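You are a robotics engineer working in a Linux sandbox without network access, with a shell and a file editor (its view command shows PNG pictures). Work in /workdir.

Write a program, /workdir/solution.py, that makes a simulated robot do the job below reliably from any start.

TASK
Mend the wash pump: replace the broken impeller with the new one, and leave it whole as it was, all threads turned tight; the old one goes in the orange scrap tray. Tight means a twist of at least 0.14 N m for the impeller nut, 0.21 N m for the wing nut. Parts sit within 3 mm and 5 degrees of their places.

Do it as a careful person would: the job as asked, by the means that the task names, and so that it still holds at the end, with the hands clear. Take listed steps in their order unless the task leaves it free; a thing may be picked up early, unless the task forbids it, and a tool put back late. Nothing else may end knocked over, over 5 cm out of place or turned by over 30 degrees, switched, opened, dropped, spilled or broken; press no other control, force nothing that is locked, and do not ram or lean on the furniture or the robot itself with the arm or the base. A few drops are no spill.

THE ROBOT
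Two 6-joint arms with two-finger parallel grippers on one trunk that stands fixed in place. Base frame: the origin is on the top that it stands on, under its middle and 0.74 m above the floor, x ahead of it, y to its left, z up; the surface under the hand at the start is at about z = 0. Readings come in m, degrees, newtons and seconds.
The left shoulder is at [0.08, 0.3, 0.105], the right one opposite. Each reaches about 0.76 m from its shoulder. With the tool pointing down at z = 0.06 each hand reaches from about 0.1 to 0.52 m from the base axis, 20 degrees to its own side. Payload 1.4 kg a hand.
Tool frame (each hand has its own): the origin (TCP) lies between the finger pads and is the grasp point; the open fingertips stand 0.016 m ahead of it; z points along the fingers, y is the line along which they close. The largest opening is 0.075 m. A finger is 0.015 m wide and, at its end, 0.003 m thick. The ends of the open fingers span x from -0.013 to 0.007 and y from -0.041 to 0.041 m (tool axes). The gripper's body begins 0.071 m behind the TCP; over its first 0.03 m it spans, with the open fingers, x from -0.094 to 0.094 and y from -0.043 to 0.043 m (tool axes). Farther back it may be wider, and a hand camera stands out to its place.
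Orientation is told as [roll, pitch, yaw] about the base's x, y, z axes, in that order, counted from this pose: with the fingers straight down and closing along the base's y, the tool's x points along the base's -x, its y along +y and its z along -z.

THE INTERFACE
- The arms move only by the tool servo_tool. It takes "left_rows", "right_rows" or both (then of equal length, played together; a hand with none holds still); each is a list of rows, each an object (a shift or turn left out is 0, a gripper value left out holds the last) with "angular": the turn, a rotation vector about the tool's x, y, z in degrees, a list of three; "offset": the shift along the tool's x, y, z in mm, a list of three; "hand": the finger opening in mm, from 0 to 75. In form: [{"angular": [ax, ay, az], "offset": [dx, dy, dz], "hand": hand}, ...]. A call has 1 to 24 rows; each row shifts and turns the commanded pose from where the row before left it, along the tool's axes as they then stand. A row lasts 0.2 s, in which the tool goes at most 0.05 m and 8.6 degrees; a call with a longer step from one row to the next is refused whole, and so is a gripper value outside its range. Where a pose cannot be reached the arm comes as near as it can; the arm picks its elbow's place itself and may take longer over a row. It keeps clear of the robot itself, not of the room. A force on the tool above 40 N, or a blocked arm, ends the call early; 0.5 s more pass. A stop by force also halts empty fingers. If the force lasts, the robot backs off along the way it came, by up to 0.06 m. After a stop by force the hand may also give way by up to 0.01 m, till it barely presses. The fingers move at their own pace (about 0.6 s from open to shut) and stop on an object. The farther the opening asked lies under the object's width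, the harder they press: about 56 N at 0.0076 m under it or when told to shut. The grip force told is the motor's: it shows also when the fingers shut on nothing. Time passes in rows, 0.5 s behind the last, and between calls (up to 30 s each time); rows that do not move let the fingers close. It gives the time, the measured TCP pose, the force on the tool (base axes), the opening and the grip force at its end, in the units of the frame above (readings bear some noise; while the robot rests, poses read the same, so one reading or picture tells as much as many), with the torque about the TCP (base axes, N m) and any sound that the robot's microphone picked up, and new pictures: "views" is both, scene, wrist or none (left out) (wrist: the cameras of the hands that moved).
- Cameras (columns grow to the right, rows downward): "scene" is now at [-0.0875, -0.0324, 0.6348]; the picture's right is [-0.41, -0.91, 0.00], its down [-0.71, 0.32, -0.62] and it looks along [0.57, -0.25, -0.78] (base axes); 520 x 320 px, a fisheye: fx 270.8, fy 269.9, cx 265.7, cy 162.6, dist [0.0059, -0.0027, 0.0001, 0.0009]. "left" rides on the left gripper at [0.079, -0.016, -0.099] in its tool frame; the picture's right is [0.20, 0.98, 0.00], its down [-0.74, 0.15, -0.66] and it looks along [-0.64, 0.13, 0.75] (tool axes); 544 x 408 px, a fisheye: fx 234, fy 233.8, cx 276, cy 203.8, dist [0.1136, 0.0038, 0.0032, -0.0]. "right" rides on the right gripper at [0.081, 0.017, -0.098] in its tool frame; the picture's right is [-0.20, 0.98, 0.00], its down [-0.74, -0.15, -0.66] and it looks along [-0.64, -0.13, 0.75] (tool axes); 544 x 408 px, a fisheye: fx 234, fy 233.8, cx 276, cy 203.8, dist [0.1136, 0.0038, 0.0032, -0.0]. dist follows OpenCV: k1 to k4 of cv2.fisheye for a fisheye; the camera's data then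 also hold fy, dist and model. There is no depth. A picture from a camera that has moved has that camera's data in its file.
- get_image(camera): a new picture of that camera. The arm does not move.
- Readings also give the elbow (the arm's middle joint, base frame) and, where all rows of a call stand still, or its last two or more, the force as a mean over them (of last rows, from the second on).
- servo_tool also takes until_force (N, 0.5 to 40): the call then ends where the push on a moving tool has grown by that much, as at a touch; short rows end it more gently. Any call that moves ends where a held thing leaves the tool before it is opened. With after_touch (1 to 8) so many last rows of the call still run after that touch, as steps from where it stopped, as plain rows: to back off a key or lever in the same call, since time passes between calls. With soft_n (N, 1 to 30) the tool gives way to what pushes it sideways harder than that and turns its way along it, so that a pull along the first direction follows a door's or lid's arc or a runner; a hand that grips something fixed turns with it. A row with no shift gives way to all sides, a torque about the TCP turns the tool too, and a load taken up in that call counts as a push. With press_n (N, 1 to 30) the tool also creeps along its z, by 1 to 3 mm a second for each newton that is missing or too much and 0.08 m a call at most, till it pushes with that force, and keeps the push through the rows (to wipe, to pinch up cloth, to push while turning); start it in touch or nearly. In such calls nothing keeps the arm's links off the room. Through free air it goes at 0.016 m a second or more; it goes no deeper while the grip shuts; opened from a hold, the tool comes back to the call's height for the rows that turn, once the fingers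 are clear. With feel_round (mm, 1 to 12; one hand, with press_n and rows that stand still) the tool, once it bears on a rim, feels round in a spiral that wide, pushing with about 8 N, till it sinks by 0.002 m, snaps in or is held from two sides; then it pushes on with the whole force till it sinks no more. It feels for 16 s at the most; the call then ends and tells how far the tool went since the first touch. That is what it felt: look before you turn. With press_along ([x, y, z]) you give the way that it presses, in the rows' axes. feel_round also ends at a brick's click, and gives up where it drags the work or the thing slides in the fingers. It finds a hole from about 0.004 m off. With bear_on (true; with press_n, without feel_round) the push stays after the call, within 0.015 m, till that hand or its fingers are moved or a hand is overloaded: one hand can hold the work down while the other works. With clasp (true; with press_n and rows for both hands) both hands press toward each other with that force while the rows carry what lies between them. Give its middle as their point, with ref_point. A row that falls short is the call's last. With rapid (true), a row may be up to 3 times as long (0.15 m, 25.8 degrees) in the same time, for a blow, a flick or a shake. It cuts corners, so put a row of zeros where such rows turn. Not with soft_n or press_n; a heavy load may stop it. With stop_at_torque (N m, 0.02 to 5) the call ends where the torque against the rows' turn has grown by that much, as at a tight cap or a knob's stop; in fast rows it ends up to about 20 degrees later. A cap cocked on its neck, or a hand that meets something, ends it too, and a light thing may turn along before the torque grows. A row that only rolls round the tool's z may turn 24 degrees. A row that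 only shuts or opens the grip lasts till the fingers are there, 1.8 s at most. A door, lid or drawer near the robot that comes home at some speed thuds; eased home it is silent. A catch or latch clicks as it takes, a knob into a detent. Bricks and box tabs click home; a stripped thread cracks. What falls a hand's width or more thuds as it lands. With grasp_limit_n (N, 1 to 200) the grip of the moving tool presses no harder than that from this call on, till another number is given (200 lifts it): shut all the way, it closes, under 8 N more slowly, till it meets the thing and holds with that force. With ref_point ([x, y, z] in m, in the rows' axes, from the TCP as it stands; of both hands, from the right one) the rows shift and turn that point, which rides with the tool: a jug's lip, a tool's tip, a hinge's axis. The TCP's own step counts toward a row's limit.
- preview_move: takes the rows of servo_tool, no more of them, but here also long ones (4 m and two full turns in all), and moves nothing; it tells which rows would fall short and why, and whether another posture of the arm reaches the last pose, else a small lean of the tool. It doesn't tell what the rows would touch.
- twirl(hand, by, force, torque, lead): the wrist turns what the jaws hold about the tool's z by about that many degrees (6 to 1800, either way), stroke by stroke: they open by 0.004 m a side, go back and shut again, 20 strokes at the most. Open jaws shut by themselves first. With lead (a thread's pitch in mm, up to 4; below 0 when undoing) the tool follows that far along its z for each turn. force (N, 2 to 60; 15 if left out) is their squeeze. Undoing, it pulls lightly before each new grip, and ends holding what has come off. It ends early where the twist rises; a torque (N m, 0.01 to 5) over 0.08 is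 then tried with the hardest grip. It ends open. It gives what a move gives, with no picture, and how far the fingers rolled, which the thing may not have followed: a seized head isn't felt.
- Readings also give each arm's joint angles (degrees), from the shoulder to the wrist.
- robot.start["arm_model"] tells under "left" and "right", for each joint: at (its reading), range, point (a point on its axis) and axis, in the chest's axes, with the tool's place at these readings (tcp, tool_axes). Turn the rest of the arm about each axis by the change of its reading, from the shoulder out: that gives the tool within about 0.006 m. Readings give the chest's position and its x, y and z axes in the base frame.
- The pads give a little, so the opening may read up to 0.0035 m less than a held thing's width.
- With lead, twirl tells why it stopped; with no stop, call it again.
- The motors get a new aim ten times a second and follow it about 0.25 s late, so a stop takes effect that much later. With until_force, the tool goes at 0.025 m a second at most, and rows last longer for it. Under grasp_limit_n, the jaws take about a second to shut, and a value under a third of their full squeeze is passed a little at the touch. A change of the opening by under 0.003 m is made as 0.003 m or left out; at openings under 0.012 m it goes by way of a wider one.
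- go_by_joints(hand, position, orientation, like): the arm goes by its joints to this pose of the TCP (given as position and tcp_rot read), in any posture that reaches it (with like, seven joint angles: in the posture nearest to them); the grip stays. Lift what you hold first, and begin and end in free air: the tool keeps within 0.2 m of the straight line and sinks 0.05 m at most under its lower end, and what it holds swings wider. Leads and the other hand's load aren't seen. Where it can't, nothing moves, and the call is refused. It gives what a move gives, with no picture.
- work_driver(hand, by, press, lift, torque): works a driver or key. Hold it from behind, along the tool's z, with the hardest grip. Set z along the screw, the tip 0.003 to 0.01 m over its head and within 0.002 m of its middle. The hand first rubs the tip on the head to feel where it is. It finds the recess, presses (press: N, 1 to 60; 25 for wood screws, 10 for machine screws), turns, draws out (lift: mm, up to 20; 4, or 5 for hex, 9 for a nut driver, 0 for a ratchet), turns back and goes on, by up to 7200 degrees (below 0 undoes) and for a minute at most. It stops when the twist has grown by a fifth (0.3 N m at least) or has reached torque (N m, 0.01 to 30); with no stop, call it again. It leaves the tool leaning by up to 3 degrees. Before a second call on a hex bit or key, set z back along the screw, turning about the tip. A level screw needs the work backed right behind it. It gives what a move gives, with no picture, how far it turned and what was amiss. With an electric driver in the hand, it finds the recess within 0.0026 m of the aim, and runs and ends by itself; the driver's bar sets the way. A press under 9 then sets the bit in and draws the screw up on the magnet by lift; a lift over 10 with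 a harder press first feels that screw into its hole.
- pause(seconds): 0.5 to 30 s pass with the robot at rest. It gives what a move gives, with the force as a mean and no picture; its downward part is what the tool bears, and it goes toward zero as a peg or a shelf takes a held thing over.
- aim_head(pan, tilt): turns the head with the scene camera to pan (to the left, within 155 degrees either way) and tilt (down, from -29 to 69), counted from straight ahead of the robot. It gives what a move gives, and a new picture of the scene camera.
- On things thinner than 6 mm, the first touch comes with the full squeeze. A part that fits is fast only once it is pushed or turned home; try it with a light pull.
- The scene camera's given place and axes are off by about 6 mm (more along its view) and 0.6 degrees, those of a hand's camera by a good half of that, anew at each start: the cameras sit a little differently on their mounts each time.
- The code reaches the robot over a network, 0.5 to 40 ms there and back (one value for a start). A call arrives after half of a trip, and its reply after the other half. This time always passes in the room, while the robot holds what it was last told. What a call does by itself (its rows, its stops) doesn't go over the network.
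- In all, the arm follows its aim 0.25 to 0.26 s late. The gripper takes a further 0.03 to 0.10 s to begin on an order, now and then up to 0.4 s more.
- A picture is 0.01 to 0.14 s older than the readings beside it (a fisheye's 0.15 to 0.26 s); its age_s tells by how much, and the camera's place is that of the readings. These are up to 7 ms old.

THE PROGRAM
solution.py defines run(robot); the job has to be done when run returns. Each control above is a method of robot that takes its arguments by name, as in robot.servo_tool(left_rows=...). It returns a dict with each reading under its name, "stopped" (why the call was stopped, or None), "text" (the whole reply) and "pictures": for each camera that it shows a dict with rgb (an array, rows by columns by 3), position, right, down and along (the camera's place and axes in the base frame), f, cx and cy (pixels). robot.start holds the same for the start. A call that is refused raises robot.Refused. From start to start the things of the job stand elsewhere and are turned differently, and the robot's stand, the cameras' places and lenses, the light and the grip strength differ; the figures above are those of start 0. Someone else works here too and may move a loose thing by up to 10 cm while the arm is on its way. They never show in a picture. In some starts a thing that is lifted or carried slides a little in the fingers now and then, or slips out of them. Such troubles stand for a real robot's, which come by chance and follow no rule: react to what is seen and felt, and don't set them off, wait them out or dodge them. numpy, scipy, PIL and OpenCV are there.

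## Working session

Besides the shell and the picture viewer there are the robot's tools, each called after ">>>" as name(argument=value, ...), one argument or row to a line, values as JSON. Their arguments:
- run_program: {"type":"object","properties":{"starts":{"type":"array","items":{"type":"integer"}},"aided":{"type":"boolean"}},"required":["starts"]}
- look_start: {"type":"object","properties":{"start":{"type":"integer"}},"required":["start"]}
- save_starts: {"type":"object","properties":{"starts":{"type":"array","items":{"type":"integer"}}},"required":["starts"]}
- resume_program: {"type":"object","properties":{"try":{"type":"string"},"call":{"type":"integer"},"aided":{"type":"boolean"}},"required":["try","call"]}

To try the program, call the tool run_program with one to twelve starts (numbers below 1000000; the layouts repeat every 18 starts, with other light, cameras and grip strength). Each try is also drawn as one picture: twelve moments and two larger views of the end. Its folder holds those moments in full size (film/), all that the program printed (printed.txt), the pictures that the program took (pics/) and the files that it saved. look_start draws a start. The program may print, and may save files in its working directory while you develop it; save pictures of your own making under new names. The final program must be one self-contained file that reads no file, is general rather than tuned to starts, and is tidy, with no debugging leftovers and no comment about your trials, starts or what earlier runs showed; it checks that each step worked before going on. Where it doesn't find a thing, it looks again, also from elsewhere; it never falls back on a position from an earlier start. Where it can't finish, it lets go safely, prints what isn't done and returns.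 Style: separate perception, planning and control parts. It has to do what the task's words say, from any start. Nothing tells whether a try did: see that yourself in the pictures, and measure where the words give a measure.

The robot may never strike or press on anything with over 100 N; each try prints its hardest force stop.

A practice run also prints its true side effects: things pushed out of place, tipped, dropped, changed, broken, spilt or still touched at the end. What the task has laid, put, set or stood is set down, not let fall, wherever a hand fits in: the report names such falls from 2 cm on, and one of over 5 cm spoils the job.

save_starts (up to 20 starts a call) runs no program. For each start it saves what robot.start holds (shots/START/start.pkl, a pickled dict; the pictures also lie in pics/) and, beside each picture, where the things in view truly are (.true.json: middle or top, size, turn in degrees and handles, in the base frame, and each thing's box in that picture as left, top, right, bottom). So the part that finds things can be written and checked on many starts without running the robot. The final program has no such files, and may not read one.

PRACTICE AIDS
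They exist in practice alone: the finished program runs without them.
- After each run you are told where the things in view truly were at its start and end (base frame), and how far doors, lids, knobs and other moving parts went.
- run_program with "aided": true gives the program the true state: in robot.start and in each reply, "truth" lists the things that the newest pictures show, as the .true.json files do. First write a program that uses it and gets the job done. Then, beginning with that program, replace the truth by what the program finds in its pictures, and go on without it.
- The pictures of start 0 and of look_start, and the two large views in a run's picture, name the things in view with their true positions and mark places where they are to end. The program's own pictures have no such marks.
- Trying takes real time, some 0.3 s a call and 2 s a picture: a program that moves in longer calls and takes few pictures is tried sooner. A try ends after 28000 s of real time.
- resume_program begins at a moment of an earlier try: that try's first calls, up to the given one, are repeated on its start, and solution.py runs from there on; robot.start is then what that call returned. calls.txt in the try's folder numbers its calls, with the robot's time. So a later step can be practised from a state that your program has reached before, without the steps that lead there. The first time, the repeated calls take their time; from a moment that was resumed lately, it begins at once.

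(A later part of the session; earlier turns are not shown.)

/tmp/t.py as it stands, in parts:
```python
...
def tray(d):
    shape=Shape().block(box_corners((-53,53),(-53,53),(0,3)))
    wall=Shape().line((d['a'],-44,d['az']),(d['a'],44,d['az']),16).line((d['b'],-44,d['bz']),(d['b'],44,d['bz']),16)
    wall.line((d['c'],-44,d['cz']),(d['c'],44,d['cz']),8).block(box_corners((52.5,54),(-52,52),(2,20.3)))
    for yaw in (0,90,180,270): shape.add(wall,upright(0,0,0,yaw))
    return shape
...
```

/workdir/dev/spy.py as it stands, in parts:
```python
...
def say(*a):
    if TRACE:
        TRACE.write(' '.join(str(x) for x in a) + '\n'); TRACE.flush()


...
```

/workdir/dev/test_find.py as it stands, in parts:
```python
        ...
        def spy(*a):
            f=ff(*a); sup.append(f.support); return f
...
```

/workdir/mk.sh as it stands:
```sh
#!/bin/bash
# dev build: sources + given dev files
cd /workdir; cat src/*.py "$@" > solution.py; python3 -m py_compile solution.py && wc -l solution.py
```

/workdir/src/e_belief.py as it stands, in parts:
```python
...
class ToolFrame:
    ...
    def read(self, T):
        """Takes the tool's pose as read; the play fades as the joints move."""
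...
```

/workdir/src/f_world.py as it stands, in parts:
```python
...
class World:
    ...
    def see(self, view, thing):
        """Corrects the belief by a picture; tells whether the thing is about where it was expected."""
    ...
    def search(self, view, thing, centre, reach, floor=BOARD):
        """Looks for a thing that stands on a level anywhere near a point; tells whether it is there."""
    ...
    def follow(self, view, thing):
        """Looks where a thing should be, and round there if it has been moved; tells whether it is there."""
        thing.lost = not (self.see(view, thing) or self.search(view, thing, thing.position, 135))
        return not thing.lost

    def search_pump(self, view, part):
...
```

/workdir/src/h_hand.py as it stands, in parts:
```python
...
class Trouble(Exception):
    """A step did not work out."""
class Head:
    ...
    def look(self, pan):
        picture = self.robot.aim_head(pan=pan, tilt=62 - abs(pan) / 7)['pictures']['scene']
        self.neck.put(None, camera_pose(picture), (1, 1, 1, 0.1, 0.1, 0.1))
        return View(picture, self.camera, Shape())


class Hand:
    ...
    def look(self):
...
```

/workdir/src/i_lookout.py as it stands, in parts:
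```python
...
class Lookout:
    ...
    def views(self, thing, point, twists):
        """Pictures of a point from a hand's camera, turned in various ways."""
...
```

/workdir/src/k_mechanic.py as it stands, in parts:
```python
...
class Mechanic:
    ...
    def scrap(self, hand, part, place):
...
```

```bash
cd /workdir; cat src/k_mechanic.py src/l_job.py; cat dev/spy.py
```

```text
# ======================================================================================
# Control: taking parts, setting them down and fitting them
# ======================================================================================

class Mechanic:
    def __init__(self, world, arms, lookout):
        self.world, self.arms, self.lookout, self.planner = world, arms, lookout, arms.planner

    def reach_for(self, part, destination, way=1):
        """Brings a hand over a part and makes sure of the part's place; gives the hand and its hold."""
        world = self.world
        seated = part.parent is world.pump
        for _ in range(4):
            plan = self.planner.grasp(part, destination) or self.planner.grasp(part, self.planner.on_board)
            if plan is None:
                raise Trouble(f'neither hand can take the {part.kind.name} and bring it on')
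            hand, hold, planned = self.arms.hand_of(plan[0]), plan[1], part.place
            if seated and part.kind.tight:
                spanner = Spanner(world, hand, part, hold, way)
                hold = inverse(planned) @ spanner.pose_at(spanner.first_twist)
            top = max(part.kind.height + 20, STUD_TOP + 10 - part.seat[2, 3] if seated else 0)
            self.arms.travel(hand, raised(planned @ hold, top - part.kind.tips), part.kind.gape)
            self.lookout.spot(hand, world.pump if seated else part)
            self.square_up(part, planned)
            distance, angle = gap(planned, part.place)
            if distance < 8 and angle < 8:
                return hand, hold
        raise Trouble(f'the {part.kind.name} does not stay in its place')

    @staticmethod
    def square_up(part, planned):
        """Of the turns in which a part looks the same, keeps the one nearest to the planned one."""
        turned_by = yaw_of(inverse(planned) @ part.place)
        part.displace(upright(0, 0, 0, (wrap(turned_by, part.kind.period) if part.kind.period else 0) - turned_by))

    def close_in(self, hand, part, hold):
        """Lowers the open fingers round a part."""
        mark = self.world.pump if part.parent is self.world.pump else part
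        if not hand.move(raised(part.place @ hold, 3), 8, until_force=15):
            raise Trouble(f'the fingers have met something beside the {part.kind.name}')
        self.world.see(hand.look(), mark)
        hand.move(part.place @ hold, 3, trim=True)
        hand.settle()

    def pick(self, part, destination):
        """Takes a part off the pump or the table; gives the hand that holds it."""
        world, kind = self.world, part.kind
        hand, hold = self.reach_for(part, destination)
        self.close_in(hand, part, hold)
        seated = part.parent is world.pump
        if seated and kind.tight:
            part.landmark = False
            Spanner(world, hand, part, hold, 1).undo()
            lift = 0
        else:
            hand.grip(kind.width - 4.5)
            lift = kind.entry + 4 if seated else 10
        if not hand.holds(kind):
            part.lost = True
            raise Trouble(f'the fingers have missed the {kind.name}')
        start = hand.aimed
        part.take(hand.tool)
        hand.load = part
        if seated:
            world.pump.loosen((0.3, 0.3, 0, 0, 0, 0.2))
        if lift and not self.draw_up(hand, raised(start, lift)):
            self.let_go(hand, kind.gape)
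            part.hand_over(world.pump if seated else None, np.ones(6))
            raise Trouble(f'the {kind.name} is stuck')
        self.arms.rise(hand, 15)
        world.see(hand.look(), part)
        return hand

    @staticmethod
    def draw_up(hand, T):
        """Lifts a held part to a pose without pulling the pump along; tells whether it came."""
        return any(hand.move(T, 4, until_force=8 if hand.load.kind.tight else 15) for _ in range(4))

    def let_go(self, hand, opening):
        hand.load = None
        hand.grip(opening)

    def lower_until_borne(self, hand, at):
        """Lowers a part in steps until something bears it; gives the height at which that happened."""
        hand.move(at(5), 10)
        free = hand.force[2]
        for height in (1, -2, -4.5, -7, -9.5, -12):
            if not hand.move(at(height), 2, until_force=8) or hand.force[2] - free > 4 and height < 0:
                break
        return (inverse(at(0)) @ hand.place)[:3, 3] @ at(0)[2, :3]

    def set_down(self, hand, part, place, opening):
        def at(height):
            return raised(place @ inverse(part.T), height)

        if self.lower_until_borne(hand, at) > 5:
            raise Trouble(f'something is in the way of the {part.kind.name}')
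        self.let_go(hand, opening)
        part.stand()
        self.arms.rise(hand, part.kind.height - part.kind.tips + 22)
        self.lookout.spot(hand, part)

    def park(self, hand, part, place):
        world = self.world
        self.arms.travel(hand, raised(place @ inverse(part.T), 35))
        view = hand.look()
        world.see(view, part)
        world.map_board(view, np.hypot(*(world.cells - place[:3, 3])[:, :2].T) < part.kind.radius + 25)
        if not self.planner.has_room(part, place, self.planner.obstacles(part), 5):
            raise Trouble(f'the place for the {part.kind.name} is not free')
        self.set_down(hand, part, place, part.kind.gape)

    def scrap(self, hand, part, place):
        world = self.world
        for _ in range(4):
            self.arms.travel(hand, raised(place @ inverse(part.T), 50))
            world.see(self.lookout.spot(hand, world.tray), part)
            planned, place = place, self.planner.in_tray(hand.tool, part, inverse(part.T))
            if place is None:
                raise Trouble('the tray is out of reach')
            if flat_distance(planned[:3, 3], place[:3, 3]) < 8:
                self.set_down(hand, part, shifted(planned, place[:3, 3] - planned[:3, 3]), part.kind.width + 12)
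                if not world.is_scrapped():
                    raise Trouble(f'the {part.kind.name} is not in the tray')
                return
        raise Trouble('the tray does not stay in its place')

    def slide_on(self, hand, part, place):
        """Lowers a part over its guides as far as it should go, or until it is stuck on them."""
        world, kind = self.world, part.kind
        on_pump, rest = inverse(world.pump.place) @ place, THREAD if kind.tight else 0.0

        def at(height):
            return world.pump.place @ raised(on_pump, height) @ inverse(part.T)

        def take_aim():
            view = hand.look()
            return all([world.see(view, world.pump), world.see(view, part)])

        self.arms.travel(hand, at(max(kind.entry, STUD_TOP - on_pump[2, 3]) + 12))
        view = self.lookout.spot(hand, world.pump)
        world.see(view, part)
        self.arms.go(hand, at(kind.entry + 8))
        for attempt in range(4):
            take_aim()
            for height in (5, 3.5, 2.2, 1.5, 1.0):
                hand.move(at(kind.entry + height), 2, trim=True)
                if height < 3 and np.hypot(*world.off_seat(part)[:2, 3]) < 0.45:
                    break
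            if hand.move(at(kind.entry - 3), 1.5, trim=True, until_force=9):
                hand.move(at(rest - 3), 1.5 if kind.tight else 3, until_force=9 if kind.tight else 12)
            hand.tool.strain()
            world.pump.loosen((0.3, 0.3, 0, 0, 0, 0.2))
            take_aim()
            hand.tool.strain()
            if world.off_seat(part)[2, 3] < rest + (2.5 if kind.tight else 2):
                return
            if not self.draw_up(hand, at(kind.entry + 7)):
                return
        raise Trouble(f'the {kind.name} does not go on')

    def fit(self, hand, part, place):
        world, kind = self.world, part.kind
        self.slide_on(hand, part, place)
        hold, off = inverse(part.T), world.off_seat(part)
        hand.load = None
        if kind.tight:
            part.put(world.pump, part.seat @ upright(0, 0, THREAD, yaw_of(off)), (0.1, 0.1, 0.1, 0.1, 0.1, 3))
            part.unwound = THREAD
            usual = self.planner.spinning_hold(hand.tool, part)
            spanner = Spanner(world, hand, part, hold if usual is None else usual, -1)
            spanner.hold = hold
            spanner.do_up()
        else:
            place = upright(*off[:2, 3], 0, yaw_of(off)) if off[2, 3] < 2 else off
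            part.put(world.pump, part.seat @ place, (0.7, 0.7, 0.7, 0.7, 0.7, 0.7))
        self.leave(hand, part)

    def fasten(self, nut):
        """Goes on with a nut that is on its thread already."""
        hand, hold = self.reach_for(nut, self.planner.on_pump, -1)
        self.close_in(hand, nut, hold)
        spanner = Spanner(self.world, hand, nut, hold, -1)
        spanner.take_hold()
        spanner.do_up()
        self.leave(hand, nut)

    def leave(self, hand, part):
        """Lets go of a part on the pump and checks that it sits right."""
        world, kind = self.world, part.kind
        hand.grip(kind.gape)
        self.arms.rise(hand, kind.height - kind.tips + 20)
        view = self.lookout.spot(hand, world.pump)
        if kind.tight:
            part.loosen((0, 0, 2, 0, 0, 4))
        if not world.see(view, part) and not kind.tight:
            part.lost = True
            raise Trouble(f'the {kind.name} has not stayed on the pump')
        off = world.off_seat(part)
        if not world.sits_right(part):
            part.unwound, part.askew = np.clip(off[2, 3], 0, THREAD), True
            raise Trouble(f'the {kind.name} does not sit right')
        if kind.tight:
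            part.put(world.pump, part.seat @ upright(0, 0, 0, yaw_of(off)), (0.1, 0.1, 0.1, 0.1, 0.1, 3))
        part.landmark = kind is HOUSING

    def lay_down(self, hand):
        """The last resort: lowers a part straight down until something bears it, and lets go."""
        part = hand.load
        hand.move(raised(hand.aimed, -part.position[2] - 5), 5, until_force=8)
        self.let_go(hand, part.kind.gape)
        part.stand()

    def back_off(self):
        """After a trouble: lets go of what is not carried, and gets clear of the work."""
        for hand in self.arms.hands:
            if not hand.retired:
                try:
                    if hand.load is None and hand.opening < 70:
                        hand.grip(min(75, max(hand.opening + 16, 42)))
                    self.arms.rise(hand, min(50, max(0, self.arms.WAITING_HEIGHT - hand.place[2, 3])))
                except Trouble as trouble:
                    print(f'Also, {trouble}.')


# ======================================================================================
# The job
# ======================================================================================

class Job:
    ATTEMPTS = 6

    def __init__(self, robot):
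        self.robot, self.world = robot, World()
        self.arms = Arms(robot, self.world)
        self.lookout = Lookout(robot, self.world, self.arms)
        self.mechanic = Mechanic(self.world, self.arms, self.lookout)
        self.done = 0

    def steps(self):
        world = self.world
        steps = [('find the pump', self.lookout.survey), ('learn how the hands are off', self.lookout.calibrate)]
        steps += [(f'take off the {part.kind.name}', partial(self.take_off, part))
                  for part in world.nuts + [world.housing, world.ring, world.cap]]
        steps += [('put the old impeller in the tray', self.scrap)]
        steps += [(f'fit the {part.kind.name}', partial(self.fit, part))
                  for part in [world.new, world.cap, world.ring, world.housing] + world.nuts[::-1]]
        return steps + [('check the scrap tray', self.check_scrap), ('take the hands away', self.withdraw)]

    def locate(self, *things):
        for thing in (self.world.pump,) + things:
            if thing.lost:
                self.lookout.find(thing)

    def bring(self, part, destination, deliver):
        """Takes a part from wherever it is and delivers it; a hold that will not do is changed on the board."""
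        planner = self.arms.planner
        for _ in range(3):
            hand = self.arms.hand_of(part.parent) if part.held else self.mechanic.pick(part, destination)
            place = destination(hand.tool, part, inverse(part.T))
            if place is not None:
                return deliver(hand, part, place)
            place = planner.on_board(hand.tool, part, inverse(part.T))
            if place is None:
                break
            self.mechanic.park(hand, part, place)
        raise Trouble(f'the {part.kind.name} cannot be brought to its place')

    def take_off(self, part):
        self.locate(part)
        if part.parent is not None or flat_distance(part.position, self.world.pump.position) < 130:
            self.bring(part, self.arms.planner.on_board, self.mechanic.park)

    def scrap(self):
        self.locate(self.world.tray, self.world.old)
        if not self.world.is_scrapped():
            self.bring(self.world.old, self.arms.planner.in_tray, self.mechanic.scrap)

    def check_scrap(self):
        world = self.world
        for thing in (world.tray, world.old):
            if not thing.held:
                thing.lost = not any(world.follow(view, thing) for view in self.lookout.views(thing, world.tray.position, (0,)))
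        self.scrap()

    def fit(self, part):
        self.locate(part)
        if part.kind.tight and part.parent is self.world.pump and not part.askew:
            self.mechanic.fasten(part)
        elif part.kind.tight or not self.world.sits_right(part):
            self.bring(part, self.arms.planner.on_pump, self.mechanic.fit)

    def withdraw(self):
        for hand in self.arms.hands:
            self.arms.retire(hand)

    def attempt(self, name, action):
        """Tries a step until it works; tells whether it did."""
        for _ in range(self.ATTEMPTS):
            try:
                action()
                return True
            except (Trouble, self.robot.Refused) as trouble:
                print(f'Trying to {name}: {trouble}.')
                self.mechanic.back_off()
        return False

    def give_up(self):
        """Sets down what a hand still holds and takes the hands away."""
        for hand in self.arms.hands:
            if hand.load:
                self.attempt(f'set down the {hand.load.kind.name}', partial(self.take_off, hand.load))
            if hand.load:
                self.attempt(f'let go of the {hand.load.kind.name}', partial(self.mechanic.lay_down, hand))
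        self.attempt('take the hands away', self.withdraw)

    def run(self):
        steps = self.steps()
        while self.done < len(steps) and self.attempt(*steps[self.done]):
            self.done += 1
        if self.done == len(steps):
            print('The pump is mended.')
        else:
            self.give_up()
            print('Not done: ' + '; '.join(name for name, _ in steps[self.done:]) + '.')


def run(robot):
    Job(robot).run()


# ---------------------------------------------------------------- dev wrapper
import io, os, pickle, time, traceback
cv2.setNumThreads(1)
np.set_printoptions(precision=2, suppress=True, linewidth=220)
RESUME = None      # (try, call)
STOP_AFTER = 99    # step
TIME_CAP = 1550
Job.ATTEMPTS = 4
TRACE = None
SPY = None
JOB = None
NAMES = {'motor': 'wash pump motor', 'scrap tray': 'orange scrap tray', 'housing': 'pump housing',
         'old impeller': 'broken impeller'}


def say(*a):
    if TRACE:
        TRACE.write(' '.join(str(x) for x in a) + '\n'); TRACE.flush()


def _shared():
    return {k: v for k, v in globals().items() if isinstance(v, (type, Kind)) and getattr(v, '__module__', '') == Kind.__module__}


def freeze(job):
    by_id = {id(v): k for k, v in _shared().items()}
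    by_id[id(job.robot)] = '#robot'; by_id[id(job.world.cells)] = '#cells'
    class P(pickle.Pickler):
        def persistent_id(s, o): return by_id.get(id(o))
    f = io.BytesIO(); P(f, 4).dump(job)
    return f.getvalue()


def thaw(data, robot):
    class U(pickle.Unpickler):
        def persistent_load(s, k):
            return robot if k == '#robot' else World().cells if k == '#cells' else globals()[k]
    return U(io.BytesIO(data)).load()


class Spy:
    def __init__(s, robot, n=0):
        s.robot, s.start, s.Refused, s.n, s.truth, s.t = robot, robot.start, robot.Refused, n, [], 0
        s.log = open('log.pkl', 'wb'); s.snaps = open('snaps.pkl', 'wb')
        s.note('start', {}, s.start)

    def note(s, name, kw, r):
        if r.get('truth'): s.truth = r['truth']
        s.t = r.get('t', s.t)
        slim = {k: v for k, v in r.items() if k not in ('pictures', 'text')}
        slim['pictures'] = {c: {k: v for k, v in p.items() if k != 'rgb'} for c, p in r.get('pictures', {}).items()}
        pickle.dump(dict(n=s.n, name=name, kw=kw, r=slim), s.log); s.log.flush()
        for l in r.get('text', '').split('\n'):
            if l and not l.startswith(('t:', 'left_', 'right_', 'chest', 'head pan', 'left joints', 'right joints', 'taken', 'stops so far')):
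                say('   !', s.n, l[:160])

    def __getattr__(s, name):
        def g(**kw):
            try:
                r = getattr(s.robot, name)(**kw)
            except s.Refused as e:
                say('   ! refused', name, e); raise
            s.n += 1; s.note(name, kw, r)
            if s.t > TIME_CAP: raise SystemExit
            return r
        return g

    def snap(s, tag):
        pickle.dump((s.n, tag, freeze(JOB)), s.snaps); s.snaps.flush()

    def true(s, thing):
        name = NAMES.get(thing.kind.name, thing.kind.name)
        ts = [t for t in s.truth if t['name'] == name]
        if not ts: return ''
        t = min(ts, key=lambda t: flat_distance(np.array(t['centre']) * 1000, thing.position))
        p = np.r_[np.array(t['centre'][:2]), t['foot_top_z'][0]] * 1000
        motor = [m for m in s.truth if m['name'] == 'wash pump motor']
        text = f"| true {p} yaw {t['yaw']} tilt {t.get('tilt')}"
        if motor and thing.seat is not None and flat_distance(thing.position, JOB.world.pump.position) < 90:
            m = motor[0]; M = upright(*np.array(m['centre'][:2]) * 1000, m['foot_top_z'][0] * 1000, m['yaw'] + 90)
            text += f" offseat {carry(inverse(M @ thing.seat), p)}"
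        return text


def wrap_method(cls, name):
    def deco(fn):
        old = getattr(cls, name)
        setattr(cls, name, lambda self, *a, **k: fn(old, self, *a, **k))
    return deco


@wrap_method(Hand, 'play')
def _play(old, h, rows, **options):
    try:
        return old(h, rows, **options)
    finally:
        T, R, e = h.place, h.reading[:3, :3], h.miss
        cmd = [round(r['hand'], 1) for r in rows if 'hand' in r]
        say(f"#{SPY.n} [{SPY.t:.0f}] {h.side[0]} {len(rows)}r {cmd or ''}{options or ''} p{T[:3, 3].round(1)} yaw {tool_yaw(T):.1f} lean {tilt_of(T @ pose((0, 0, 0), TOOL_DOWN)):.1f}"
            f" lag{e[:3].round(1)}{e[3:].round(1)}{f' trim{h.trim.round(1)}' if h.trim.any() else ''} F{h.force.round(1)} T{h.torque} o {h.opening:.1f} g {h.squeeze:.0f} q4 {h.tool.angles[3]:.0f}")


@wrap_method(Hand, 'look')
def _look(old, h):
    v = old(h); SPY.snap('look ' + h.side); return v


@wrap_method(Head, 'look')
def _hlook(old, h, pan):
    v = old(h, pan); SPY.snap('look scene'); return v


FITS = []


@wrap_method(Fitter, 'best')
def _best(old, f, *a):
    fit = old(f, *a); FITS.append((f, fit)); del FITS[:-4]; return fit


@wrap_method(World, 'see')
def _see(old, w, view, thing):
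    del FITS[:]
    t0 = time.process_time(); ok = old(w, view, thing)
    text = ' / '.join(f"{fit.support:.2f} n{fit.count} d{step_of(inverse(f.guess) @ fit.T).round(1)}" for f, fit in FITS)
    if FITS: text += f" col {w.colour_share(view, thing.kind, FITS[0][1].T, FITS[0][0].screen):.2f} sd{np.sqrt(np.diag(FITS[0][0].covariance)).round(1)}"
    say(f"   see@{SPY.n} {thing.kind.name} {'ok' if ok else 'NO'} {text} {time.process_time() - t0:.1f}s")
    off = f" offseat {w.off_seat(thing)[:3, 3]}" if thing.seat is not None and flat_distance(thing.position, w.pump.position) < 90 else ''
    held = f" inhand {carry(thing.T, thing.kind.tips * UP).round(1)}" if thing.held else ''
    say(f"        at {thing.position.round(1)} yaw {yaw_of(thing.place):.1f} tilt {tilt_of(thing.place):.1f}{off}{held}", SPY.true(thing))
    return ok


@wrap_method(World, 'see_fingers')
def _fingers(old, w, view, tool, opening):
    ok = old(w, view, tool, opening); f, fit = FITS[-1]
    say(f"   fingers@{SPY.n} {'ok' if ok else 'NO'} {fit.support:.2f} n{fit.count} d{step_of(inverse(f.guess) @ fit.T).round(1)}")
    return ok


@wrap_method(World, 'search')
def _search(old, w, view, thing, *a):
    t0 = time.process_time(); ok = old(w, view, thing, *a)
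    say(f"   search@{SPY.n} {thing.kind.name} {'ok' if ok else 'NO'} {a} at {thing.position.round(1)} yaw {yaw_of(thing.place):.1f} tilt {tilt_of(thing.place):.1f} {time.process_time() - t0:.1f}s", SPY.true(thing) if ok else '')
    return ok


@wrap_method(Planner, 'grasp')
def _grasp(old, p, part, destination):
    t0 = time.process_time(); plan = old(p, part, destination)
    say(f"   plan {part.kind.name} -> {destination.__name__}:", plan and f"{'right' if plan[0].camera_side > 0 else 'left'} yaw {tool_yaw(part.place @ plan[1]):.0f} pitch {-np.degrees(np.arcsin(plan[1][2, 0])):.0f}", f"{time.process_time() - t0:.1f}s")
    return plan


@wrap_method(Spanner, 'turn_to')
def _turn(old, s, *a, **k):
    done = old(s, *a, **k)
    say(f"        twist {s.twist:.1f} unwound {s.nut.unwound:.3f}", '' if done else 'STOPPED', SPY.true(s.nut))
    return done


@wrap_method(Spanner, 'felt_torque')
def _felt(old, s, *a):
    t = old(s, *a); m = [m for m in SPY.truth if m['name'] == 'wash pump motor']
    say(f"   felt {t:.3f} twist {s.twist:.1f} pump {m and m[0]['yaw']}", SPY.true(s.nut)); return t


@wrap_method(Mechanic, 'back_off')
def _back(old, m):
    say('!!!!!! TROUBLE', traceback.format_exc().strip().split('\n')[-1]); return old(m)


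@wrap_method(Job, 'attempt')
def _attempt(old, job, name, action):
    if job.done > STOP_AFTER: raise SystemExit
    say(f'====== step {job.done} {name} at call {SPY.n} t {SPY.t:.0f} cpu {time.process_time():.0f}'); SPY.snap('step')
    return old(job, name, action)


def load_snap(run, call, tag=None):
    f, found = open(f'/workdir/runs/{run}/snaps.pkl', 'rb'), None
    while True:
        try: n, t, data = pickle.load(f)
        except EOFError: return found
        if n == call and (tag is None or t.startswith(tag)): found = data
        if n > call: return found


def run(robot):
    global TRACE, SPY, JOB
    TRACE = open('trace.txt', 'w'); SPY = Spy(robot, RESUME[1] if RESUME else 0)
    JOB = thaw(load_snap(*RESUME, 'step'), SPY) if RESUME else Job(SPY)
    for h in JOB.arms.hands:
        if not hasattr(h, 'trim'): h.trim, h.command, h.adrift, h.joint_angles = np.zeros(6), h.aim, True, list(robot.start[h.side + '_joint angles'])
    for t in JOB.world.things: t.__dict__.setdefault('askew', False)
    try:
        JOB.run()
    except SystemExit:
        print('stopped on purpose')
    except Exception:
        say(traceback.format_exc()); print(traceback.format_exc())
    say(f'====== end t {SPY.t:.0f} calls {SPY.n} cpu {time.process_time():.0f}')
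    print(f't {SPY.t:.0f} calls {SPY.n} cpu {time.process_time():.0f}')
```

```bash
cd /workdir; python3 - <<'EOF'
import re
def sub(path, old, new, count=1):
    s = open(path).read()
    assert s.count(old) >= 1, (path, old)
    open(path, 'w').write(s.replace(old, new, count))

sub('src/f_world.py', '''        thing.lost = not (self.see(view, thing) or self.search(view, thing, thing.position, 135))
        return not thing.lost
''', '''        return self.see(view, thing) or self.search(view, thing, thing.position, 135)
''')
sub('src/i_lookout.py', '''        view = hand.look()
        if not self.world.follow(view, thing):
            raise Trouble(f'the {thing.kind.name} is not where it was')
        return view
''', '''        view = hand.look()
        thing.lost = not self.world.follow(view, thing)
        if thing.lost:
            raise Trouble(f'the {thing.kind.name} is not where it was')
        return view

    def revisit(self, thing):
        """Looks whether a thing that was left on the table is still about there."""
        if not thing.held:
            thing.lost = not any(self.world.follow(view, thing) for view in self.views(thing, thing.position, (0, 45)))
''')
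sub('src/l_job.py', '''        world = self.world
        for thing in (world.tray, world.old):
            if not thing.held:
                thing.lost = not any(world.follow(view, thing) for view in self.lookout.views(thing, world.tray.position, (0,)))
        self.scrap()
''', '''        self.lookout.revisit(self.world.tray)
        self.lookout.revisit(self.world.old)
        self.scrap()
''')
sub('src/l_job.py', '''            except (Trouble, self.robot.Refused) as trouble:
''', '''            except Exception as trouble:      # whatever it is, the hands must not be left in the work
''')
sub('src/k_mechanic.py', '''                except Trouble as trouble:
''', '''                except Exception as trouble:
''')
sub('dev/spy.py', '''    say('!!!!!! TROUBLE', traceback.format_exc().strip().split('\\n')[-1]); return old(m)
''', '''    text = traceback.format_exc().strip()
    if 'Trouble: ' not in text.split('\\n')[-1]: print(text); say(text)
    say('!!!!!! TROUBLE', text.split('\\n')[-1]); return old(m)
''')
EOF
./mk.sh dev/spy.py; cat dev/fakeall.sh; cat dev/fake.py; cat dev/test_find.py
```

```text
2289 solution.py
#!/bin/bash
cd /workdir
f(){ for n in "$@"; do echo "== $n $(HALT=1 python3 dev/fake.py $n 2>&1 | cut -c1-110 | uniq | tail -4 | tr '\n' '|')"; done; }
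(f 0 1 3 4 5 6 12 14 15 > /tmp/fa.txt & f 2 7 8 9 10 11 13 16 17 > /tmp/fb.txt; wait); cat /tmp/fa.txt /tmp/fb.txt
"""A kinematic stand-in for the robot, to catch slips of the pen before a real try. usage: fake.py layout"""
import os; os.environ['OMP_NUM_THREADS']='1'; os.environ['OPENBLAS_NUM_THREADS']='1'
import pickle,json,sys,numpy as np
sys.path.insert(0,'/workdir/dev'); from tools import load_src
N=int(sys.argv[1]); REAL=len(sys.argv)>2
exec(load_src())
TRUTH={}
for f in ('scene','right','left'):
    for t in json.load(open(f'/workdir/shots/{N}/pics/000_{f}.true.json'))['things']: TRUTH.setdefault(t['name'],t)
LAY=pickle.load(open('/workdir/dev/layouts.pkl','rb'))[N]
def fake_search(w,view,thing,centre,reach,floor=BOARD):
    key={'motor':'pump','scrap tray':'tray','new impeller':'new'}[thing.kind.name]
    x,y,yaw=LAY[key]; thing.put(None,upright(x,y,BOARD,yaw),np.ones(6)*.5); thing.lost=False; return True
def fake_map(w,view,within=None):
    c=w.cells; ok=(abs(c[:,0]-270)<143)&(abs(c[:,1]-LAY['pump'][1])<408)
    w.bare[:]=ok
real_see=World.see
def fake_see(w,view,thing):
    if REAL: real_see(w,view,thing)
    return True
World.search=fake_search; World.map_board=fake_map; World.see=fake_see; _sf=World.see_fingers; World.see_fingers=lambda *a:(_sf(*a),True)[1]
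if not REAL: World.turn_scores=lambda w,v,t:np.eye(36)[(N*7+int(t.seat[1,3]))%36]
NUT=[None]
_init=Spanner.__init__
def init(s,*a): _init(s,*a); NUT[0]=s
Spanner.__init__=init
exec(open('/workdir/dev/spy.py').read())
class Fake:
    class Refused(Exception): pass
    def __init__(s,n):
        s.start=pickle.load(open(f'/workdir/shots/{n}/start.pkl','rb'))
        s.r={k:v for k,v in s.start.items() if k!='pictures'}; s.T={}; s.M={}; s.t=0; s.w={}
        for h in ('left','right'):
            s.T[h]=pose(np.array(s.r[h+'_position'])*1000,Rotation.from_euler('xyz',s.r[h+'_tcp_rot'],degrees=True).as_matrix()@TOOL_DOWN); s.M[h]=inverse(s.T[h])@camera_pose(s.start['pictures'][h])
    def reply(s):
        for h,T in s.T.items(): s.r[h+'_position']=T[:3,3]/1000; s.r[h+'_tcp_rot']=Rotation.from_matrix(T[:3,:3]@TOOL_DOWN).as_euler('xyz',degrees=True)
        s.r['t']=s.t; s.r['text']=''; return dict(s.r)
    def servo_tool(s,**kw):
        s.r['stopped']=None
        for h in s.T:
            rows=kw.get(h+'_rows',[]); assert len(rows)<=24; k=3 if kw.get('rapid') else 1
            rolled=0
            for r in rows:
                o,a=r.get('offset',[0,0,0]),r.get('angular',[0,0,0]); assert np.linalg.norm(o)<=50*k and np.linalg.norm(a)<=8.6*k,r
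                assert all(type(x) is float for x in list(o)+list(a)) or not ('offset' in r),r
                s.T[h]=s.T[h]@nudge(np.r_[o,a]); s.t+=.2; rolled+=a[2]
                if 'hand' in r:
                    assert 0<=r['hand']<=75; tip=carry(s.T[h],(0,0,14))
                    near=[t for t in JOB.world.things if t.kind.width and not t.lost and np.linalg.norm(carry(t.place,t.kind.tips*UP)-tip)<9]
                    near=min(near,key=lambda t:np.linalg.norm(carry(t.place,t.kind.tips*UP)-tip)).kind.width if near else 0
                    s.r[h+'_opening']=max(r['hand'],near)/1000; s.r[h+'_grasp_force']=np.clip(7.4*(near-r['hand']),0,53); s.t+=.4
                if 'stop_at_torque' in kw and NUT[0].nut.unwound-rolled/360<0.1: s.r['stopped']='torque'; break
            if rows:
                sp=NUT[0]; tz=0
                if sp and s.r[h+'_grasp_force']>5 and flat_distance(sp.nut.position,s.T[h][:3,3])<10: tz=0.05+max(0,(0.05-(sp.nut.unwound-rolled/360)))*2.3
                s.r[h+'_wrist_torque']=[0,0,tz]
        s.t+=.5; return s.reply()
    def go_by_joints(s,hand,position,orientation,like):
        s.T[hand]=pose(np.array(position)*1000,Rotation.from_euler('xyz',orientation,degrees=True).as_matrix()@TOOL_DOWN); s.r['stopped']=None; s.t+=.8; return s.reply()
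    def get_image(s,camera):
        p=dict(s.start['pictures'][camera]); p['rgb']=np.full_like(p['rgb'],90)
        if camera in s.T:
            C=s.T[camera]@s.M[camera]; p.update(position=C[:3,3]/1000,right=C[:3,0],down=C[:3,1],along=C[:3,2])
        return dict(stopped=None,text='',pictures={camera:p})
    def aim_head(s,pan,tilt): return dict(s.reply(),pictures=s.get_image('scene')['pictures'])
os.makedirs(f'/tmp/fake{N}',exist_ok=True); os.chdir(f'/tmp/fake{N}')
Spy.snap=lambda s,tag: None if tag!='step' else thaw(freeze(JOB),s)
_route=Planner.route
def route(p,tool,start,goal,points):
    r=_route(p,tool,start,goal,points)
    if r is None:
        pickle.dump((freeze(JOB),start,goal,points,tool.camera_side),open('/tmp/noroute.pkl','wb'))
        print('noroute',start[:3,3],goal[:3,3],tool_yaw(start),tool_yaw(goal))
        if os.environ.get('HALT'): raise SystemExit
    return r
Planner.route=route
run(Fake(N))
import sys,time; sys.path.insert(0,'/workdir/dev')
from tools import *
exec(load_src('abcdef'))
np.set_printoptions(precision=2,suppress=True,linewidth=200)
def test(p,truth,label):
    W=World(); neck=Frame(W.belief,None,camera_pose(p)); cam=Frame(W.belief,neck,np.eye(4),(5,5,9,.6,.6,.6)); v=View(p,cam,Shape()); out=label
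    ff=W.fit_freely
    for th,name in ((W.pump,'wash pump motor'),(W.tray,'orange scrap tray'),(W.new,'new impeller')):
        sup=[]
        def spy(*a):
            f=ff(*a); sup.append(f.support); return f
        W.fit_freely=spy
        t0=time.time(); ok=W.search(v,th,np.array([270,0,0.]),620); tr=[t for t in truth if t['name']==name]
        out+=f' | {name[-6:]} {int(ok)} {np.sort(sup)[::-1][:3]} {time.time()-t0:.1f}s'
        if ok and tr: out+=f" e{(th.position[:2]-np.array(tr[0]['centre'][:2])*1000).round()} y{wrap(yaw_of(th.place)-tr[0]['yaw']-90,th.kind.period or 1):.0f}"
    print(out); W.map_board(v); return W,v
ims=[]
for n in (1,3,6,12,14,15):
    L=pickle.load(open(f'/workdir/runs/010_start{n}/log.pkl','rb')); truth=json.load(open(f'/workdir/shots/{n}/pics/000_scene.true.json'))['things']
    W,v=test(L[1]['r']['pictures']['scene'],truth,f'r{n}'); im=None
    im=draw(v,carry(inverse(v.camera.place),W.cells[W.bare][::3]),1.5,(255,255,0))
    for th in (W.pump,W.tray,W.new):
        if not th.lost: T=inverse(v.camera.place)@th.place; im=draw(v,carry(T,W.looks(th).edges[::2,:3]),1.5,im=im)
    ims.append(im)
tile(ims,2,'v/a.png')
for n in range(18):
    s=pickle.load(open(f'/workdir/shots/{n}/start.pkl','rb')); test(s['pictures']['scene'],json.load(open(f'/workdir/shots/{n}/pics/000_scene.true.json'))['things'],f's{n}')
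```

```bash
cd /workdir; time dev/fakeall.sh; time python3 dev/test_find.py 2>&1 | cut -c1-220
```

```text
== 0 The pump is mended.|t 1212 calls 696 cpu 18|
== 1 The pump is mended.|t 1232 calls 695 cpu 19|
== 3 The pump is mended.|t 1255 calls 710 cpu 21|
== 4 The pump is mended.|t 1250 calls 704 cpu 20|
== 5 The pump is mended.|t 1213 calls 697 cpu 18|
== 6 The pump is mended.|t 1232 calls 695 cpu 20|
== 12 The pump is mended.|t 1210 calls 695 cpu 19|
== 14 The pump is mended.|t 1245 calls 703 cpu 21|
== 15 The pump is mended.|t 1210 calls 693 cpu 20|
== 2 The pump is mended.|t 1249 calls 704 cpu 19|
== 7 The pump is mended.|t 1248 calls 705 cpu 19|
== 8 The pump is mended.|t 1233 calls 698 cpu 20|
== 9 The pump is mended.|t 1248 calls 704 cpu 19|
== 10 The pump is mended.|t 1243 calls 703 cpu 19|
== 11 The pump is mended.|t 1233 calls 695 cpu 20|
== 13 The pump is mended.|t 1251 calls 705 cpu 20|
== 16 The pump is mended.|t 1214 calls 695 cpu 19|
== 17 The pump is mended.|t 1240 calls 700 cpu 21|
r1 |  motor 1 [0.62 0.62 0.41] 4.4s e[ 2. -0.] y0 | p tray 1 [0.64 0.64 0.61] 2.3s e[4. 1.] y-0 | peller 1 [0.81 0.81 0.43] 1.0s e[ 4. -2.] y-0
r3 |  motor 1 [0.66 0.66 0.66] 4.7s e[-5.  5.] y0 | p tray 1 [0.68 0.68 0.68] 2.3s e[-5.  7.] y1 | peller 1 [0.76 0.46 0.46] 0.9s e[-3.  4.] y0
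r6 |  motor 1 [0.61 0.36 0.32] 4.3s e[-6.  2.] y0 | p tray 1 [0.55 0.53 0.4 ] 2.6s e[-3.  1.] y0 | peller 1 [0.8  0.55 0.4 ] 0.8s e[-5. -0.] y-0
r12 |  motor 1 [0.6 0.6 0.6] 4.2s e[8. 1.] y-0 | p tray 0 [0.47 0.46 0.45] 2.1s | peller 1 [0.81 0.8  0.73] 0.8s e[10.  1.] y0
r14 |  motor 1 [0.63 0.63 0.35] 4.4s e[-7. -3.] y0 | p tray 1 [0.72 0.7  0.58] 2.1s e[-7. -4.] y0 | peller 1 [0.89 0.67 0.67] 0.9s e[-4. -5.] y0
r15 |  motor 1 [0.63 0.63 0.63] 4.3s e[ 3. -3.] y0 | p tray 1 [0.64 0.64 0.51] 2.2s e[ 5. -2.] y-2 | peller 1 [0.75 0.74 0.42] 0.8s e[ 6. -5.] y-0
s0 |  motor 1 [0.64 0.63 0.36] 4.0s e[-1.  0.] y0 | p tray 0 [0.6  0.47 0.4 ] 2.2s | peller 1 [0.77 0.77 0.67] 0.8s e[ 2. -1.] y0
s1 |  motor 1 [0.63 0.63 0.35] 4.3s e[ 2. -1.] y-0 | p tray 1 [0.68 0.65 0.55] 2.3s e[ 5. -1.] y2 | peller 1 [0.79 0.58 0.47] 0.8s e[ 4. -3.] y0
s2 |  motor 1 [0.67 0.67 0.36] 3.9s e[-3. -8.] y-0 | p tray 1 [0.56 0.56 0.55] 2.3s e[-3. -8.] y1 | peller 1 [0.8  0.79 0.53] 0.8s e[ -3. -10.] y0
s3 |  motor 1 [0.63 0.63 0.37] 4.2s e[-5.  5.] y0 | p tray 1 [0.72 0.7  0.7 ] 2.2s e[-5.  7.] y0 | peller 1 [0.8  0.41 0.41] 0.8s e[-4.  4.] y-0
s4 |  motor 1 [0.63 0.46 0.31] 4.2s e[-3.  1.] y0 | p tray 1 [0.7  0.62 0.6 ] 1.3s e[-2.  0.] y-0 | peller 1 [0.73 0.46 0.45] 0.8s e[ 0. -2.] y0
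s5 |  motor 1 [0.65 0.65 0.65] 3.9s e[ 9. -1.] y0 | p tray 1 [0.6  0.6  0.56] 2.1s e[14. -1.] y2 | peller 1 [0.75 0.75 0.74] 0.8s e[12. -3.] y-0
s6 |  motor 1 [0.61 0.59 0.44] 4.1s e[-6.  3.] y0 | p tray 1 [0.58 0.58 0.57] 2.5s e[-2.  3.] y1 | peller 1 [0.79 0.52 0.38] 0.8s e[-4.  0.] y0
s7 |  motor 1 [0.63 0.63 0.4 ] 4.2s e[3. 4.] y-0 | p tray 1 [0.56 0.54 0.5 ] 2.2s e[3. 5.] y-0 | peller 1 [0.83 0.82 0.45] 0.8s e[5. 3.] y0
s8 |  motor 1 [0.65 0.64 0.64] 4.3s e[ 1. -3.] y-0 | p tray 1 [0.6  0.59 0.56] 2.3s e[-1. -2.] y1 | peller 1 [0.83 0.43 0.42] 0.9s e[ 0. -4.] y0
s9 |  motor 1 [0.63 0.63 0.63] 4.4s e[-1. -5.] y-1 | p tray 1 [0.6  0.59 0.58] 1.7s e[-5. -3.] y-1 | peller 1 [0.81 0.61 0.53] 0.9s e[-2. -6.] y-0
s10 |  motor 1 [0.63 0.63 0.63] 4.5s e[9. 9.] y1 | p tray 1 [0.56 0.55 0.53] 2.5s e[6. 7.] y-1 | peller 1 [0.83 0.83 0.82] 0.9s e[14.  5.] y0
s11 |  motor 1 [0.62 0.51 0.35] 4.4s e[-4.  1.] y-0 | p tray 1 [0.67 0.65 0.54] 2.7s e[-4.  3.] y2 | peller 1 [0.84 0.84 0.49] 0.9s e[-2.  1.] y0
s12 |  motor 1 [0.64 0.64 0.37] 4.3s e[ 9. -2.] y0 | p tray 0 [0.61 0.6  0.57] 2.3s | peller 1 [0.82 0.38 0.36] 0.8s e[11. -2.] y-0
s13 |  motor 1 [0.67 0.66 0.35] 3.9s e[-1. -6.] y1 | p tray 0 [0.42 0.36 0.36] 2.2s | peller 1 [0.83 0.83 0.48] 0.8s e[ 1. -7.] y0
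s14 |  motor 1 [0.62 0.62 0.38] 4.3s e[-4. -3.] y1 | p tray 1 [0.72 0.71 0.54] 1.8s e[-3. -4.] y-0 | peller 1 [0.71 0.7  0.42] 0.9s e[-0. -6.] y0
s15 |  motor 1 [0.64 0.64 0.64] 4.0s e[ 3. -6.] y0 | p tray 1 [0.59 0.58 0.58] 2.2s e[ 6. -5.] y1 | peller 1 [0.75 0.43 0.42] 0.8s e[ 5. -7.] y-0
s16 |  motor 1 [0.64 0.64 0.64] 4.3s e[-5.  0.] y0 | p tray 1 [0.61 0.61 0.58] 1.9s e[-0.  0.] y2 | peller 1 [0.77 0.43 0.42] 0.8s e[-3. -1.] y0
s17 |  motor 1 [0.64 0.64 0.34] 3.3s e[-6.  2.] y1 | p tray 1 [0.54 0.53 0.5 ] 2.4s e[-1.  4.] y1 | peller 1 [0.83 0.59 0.4 ] 0.8s e[-3.  2.] y0
real	2m58.375s
user	5m48.810s
sys	0m2.268s

real	3m3.822s
user	3m3.563s
sys	0m0.158s
```

```bash
cd /workdir; ./mk.sh dev/spy.py
```

```text
2289 solution.py
```

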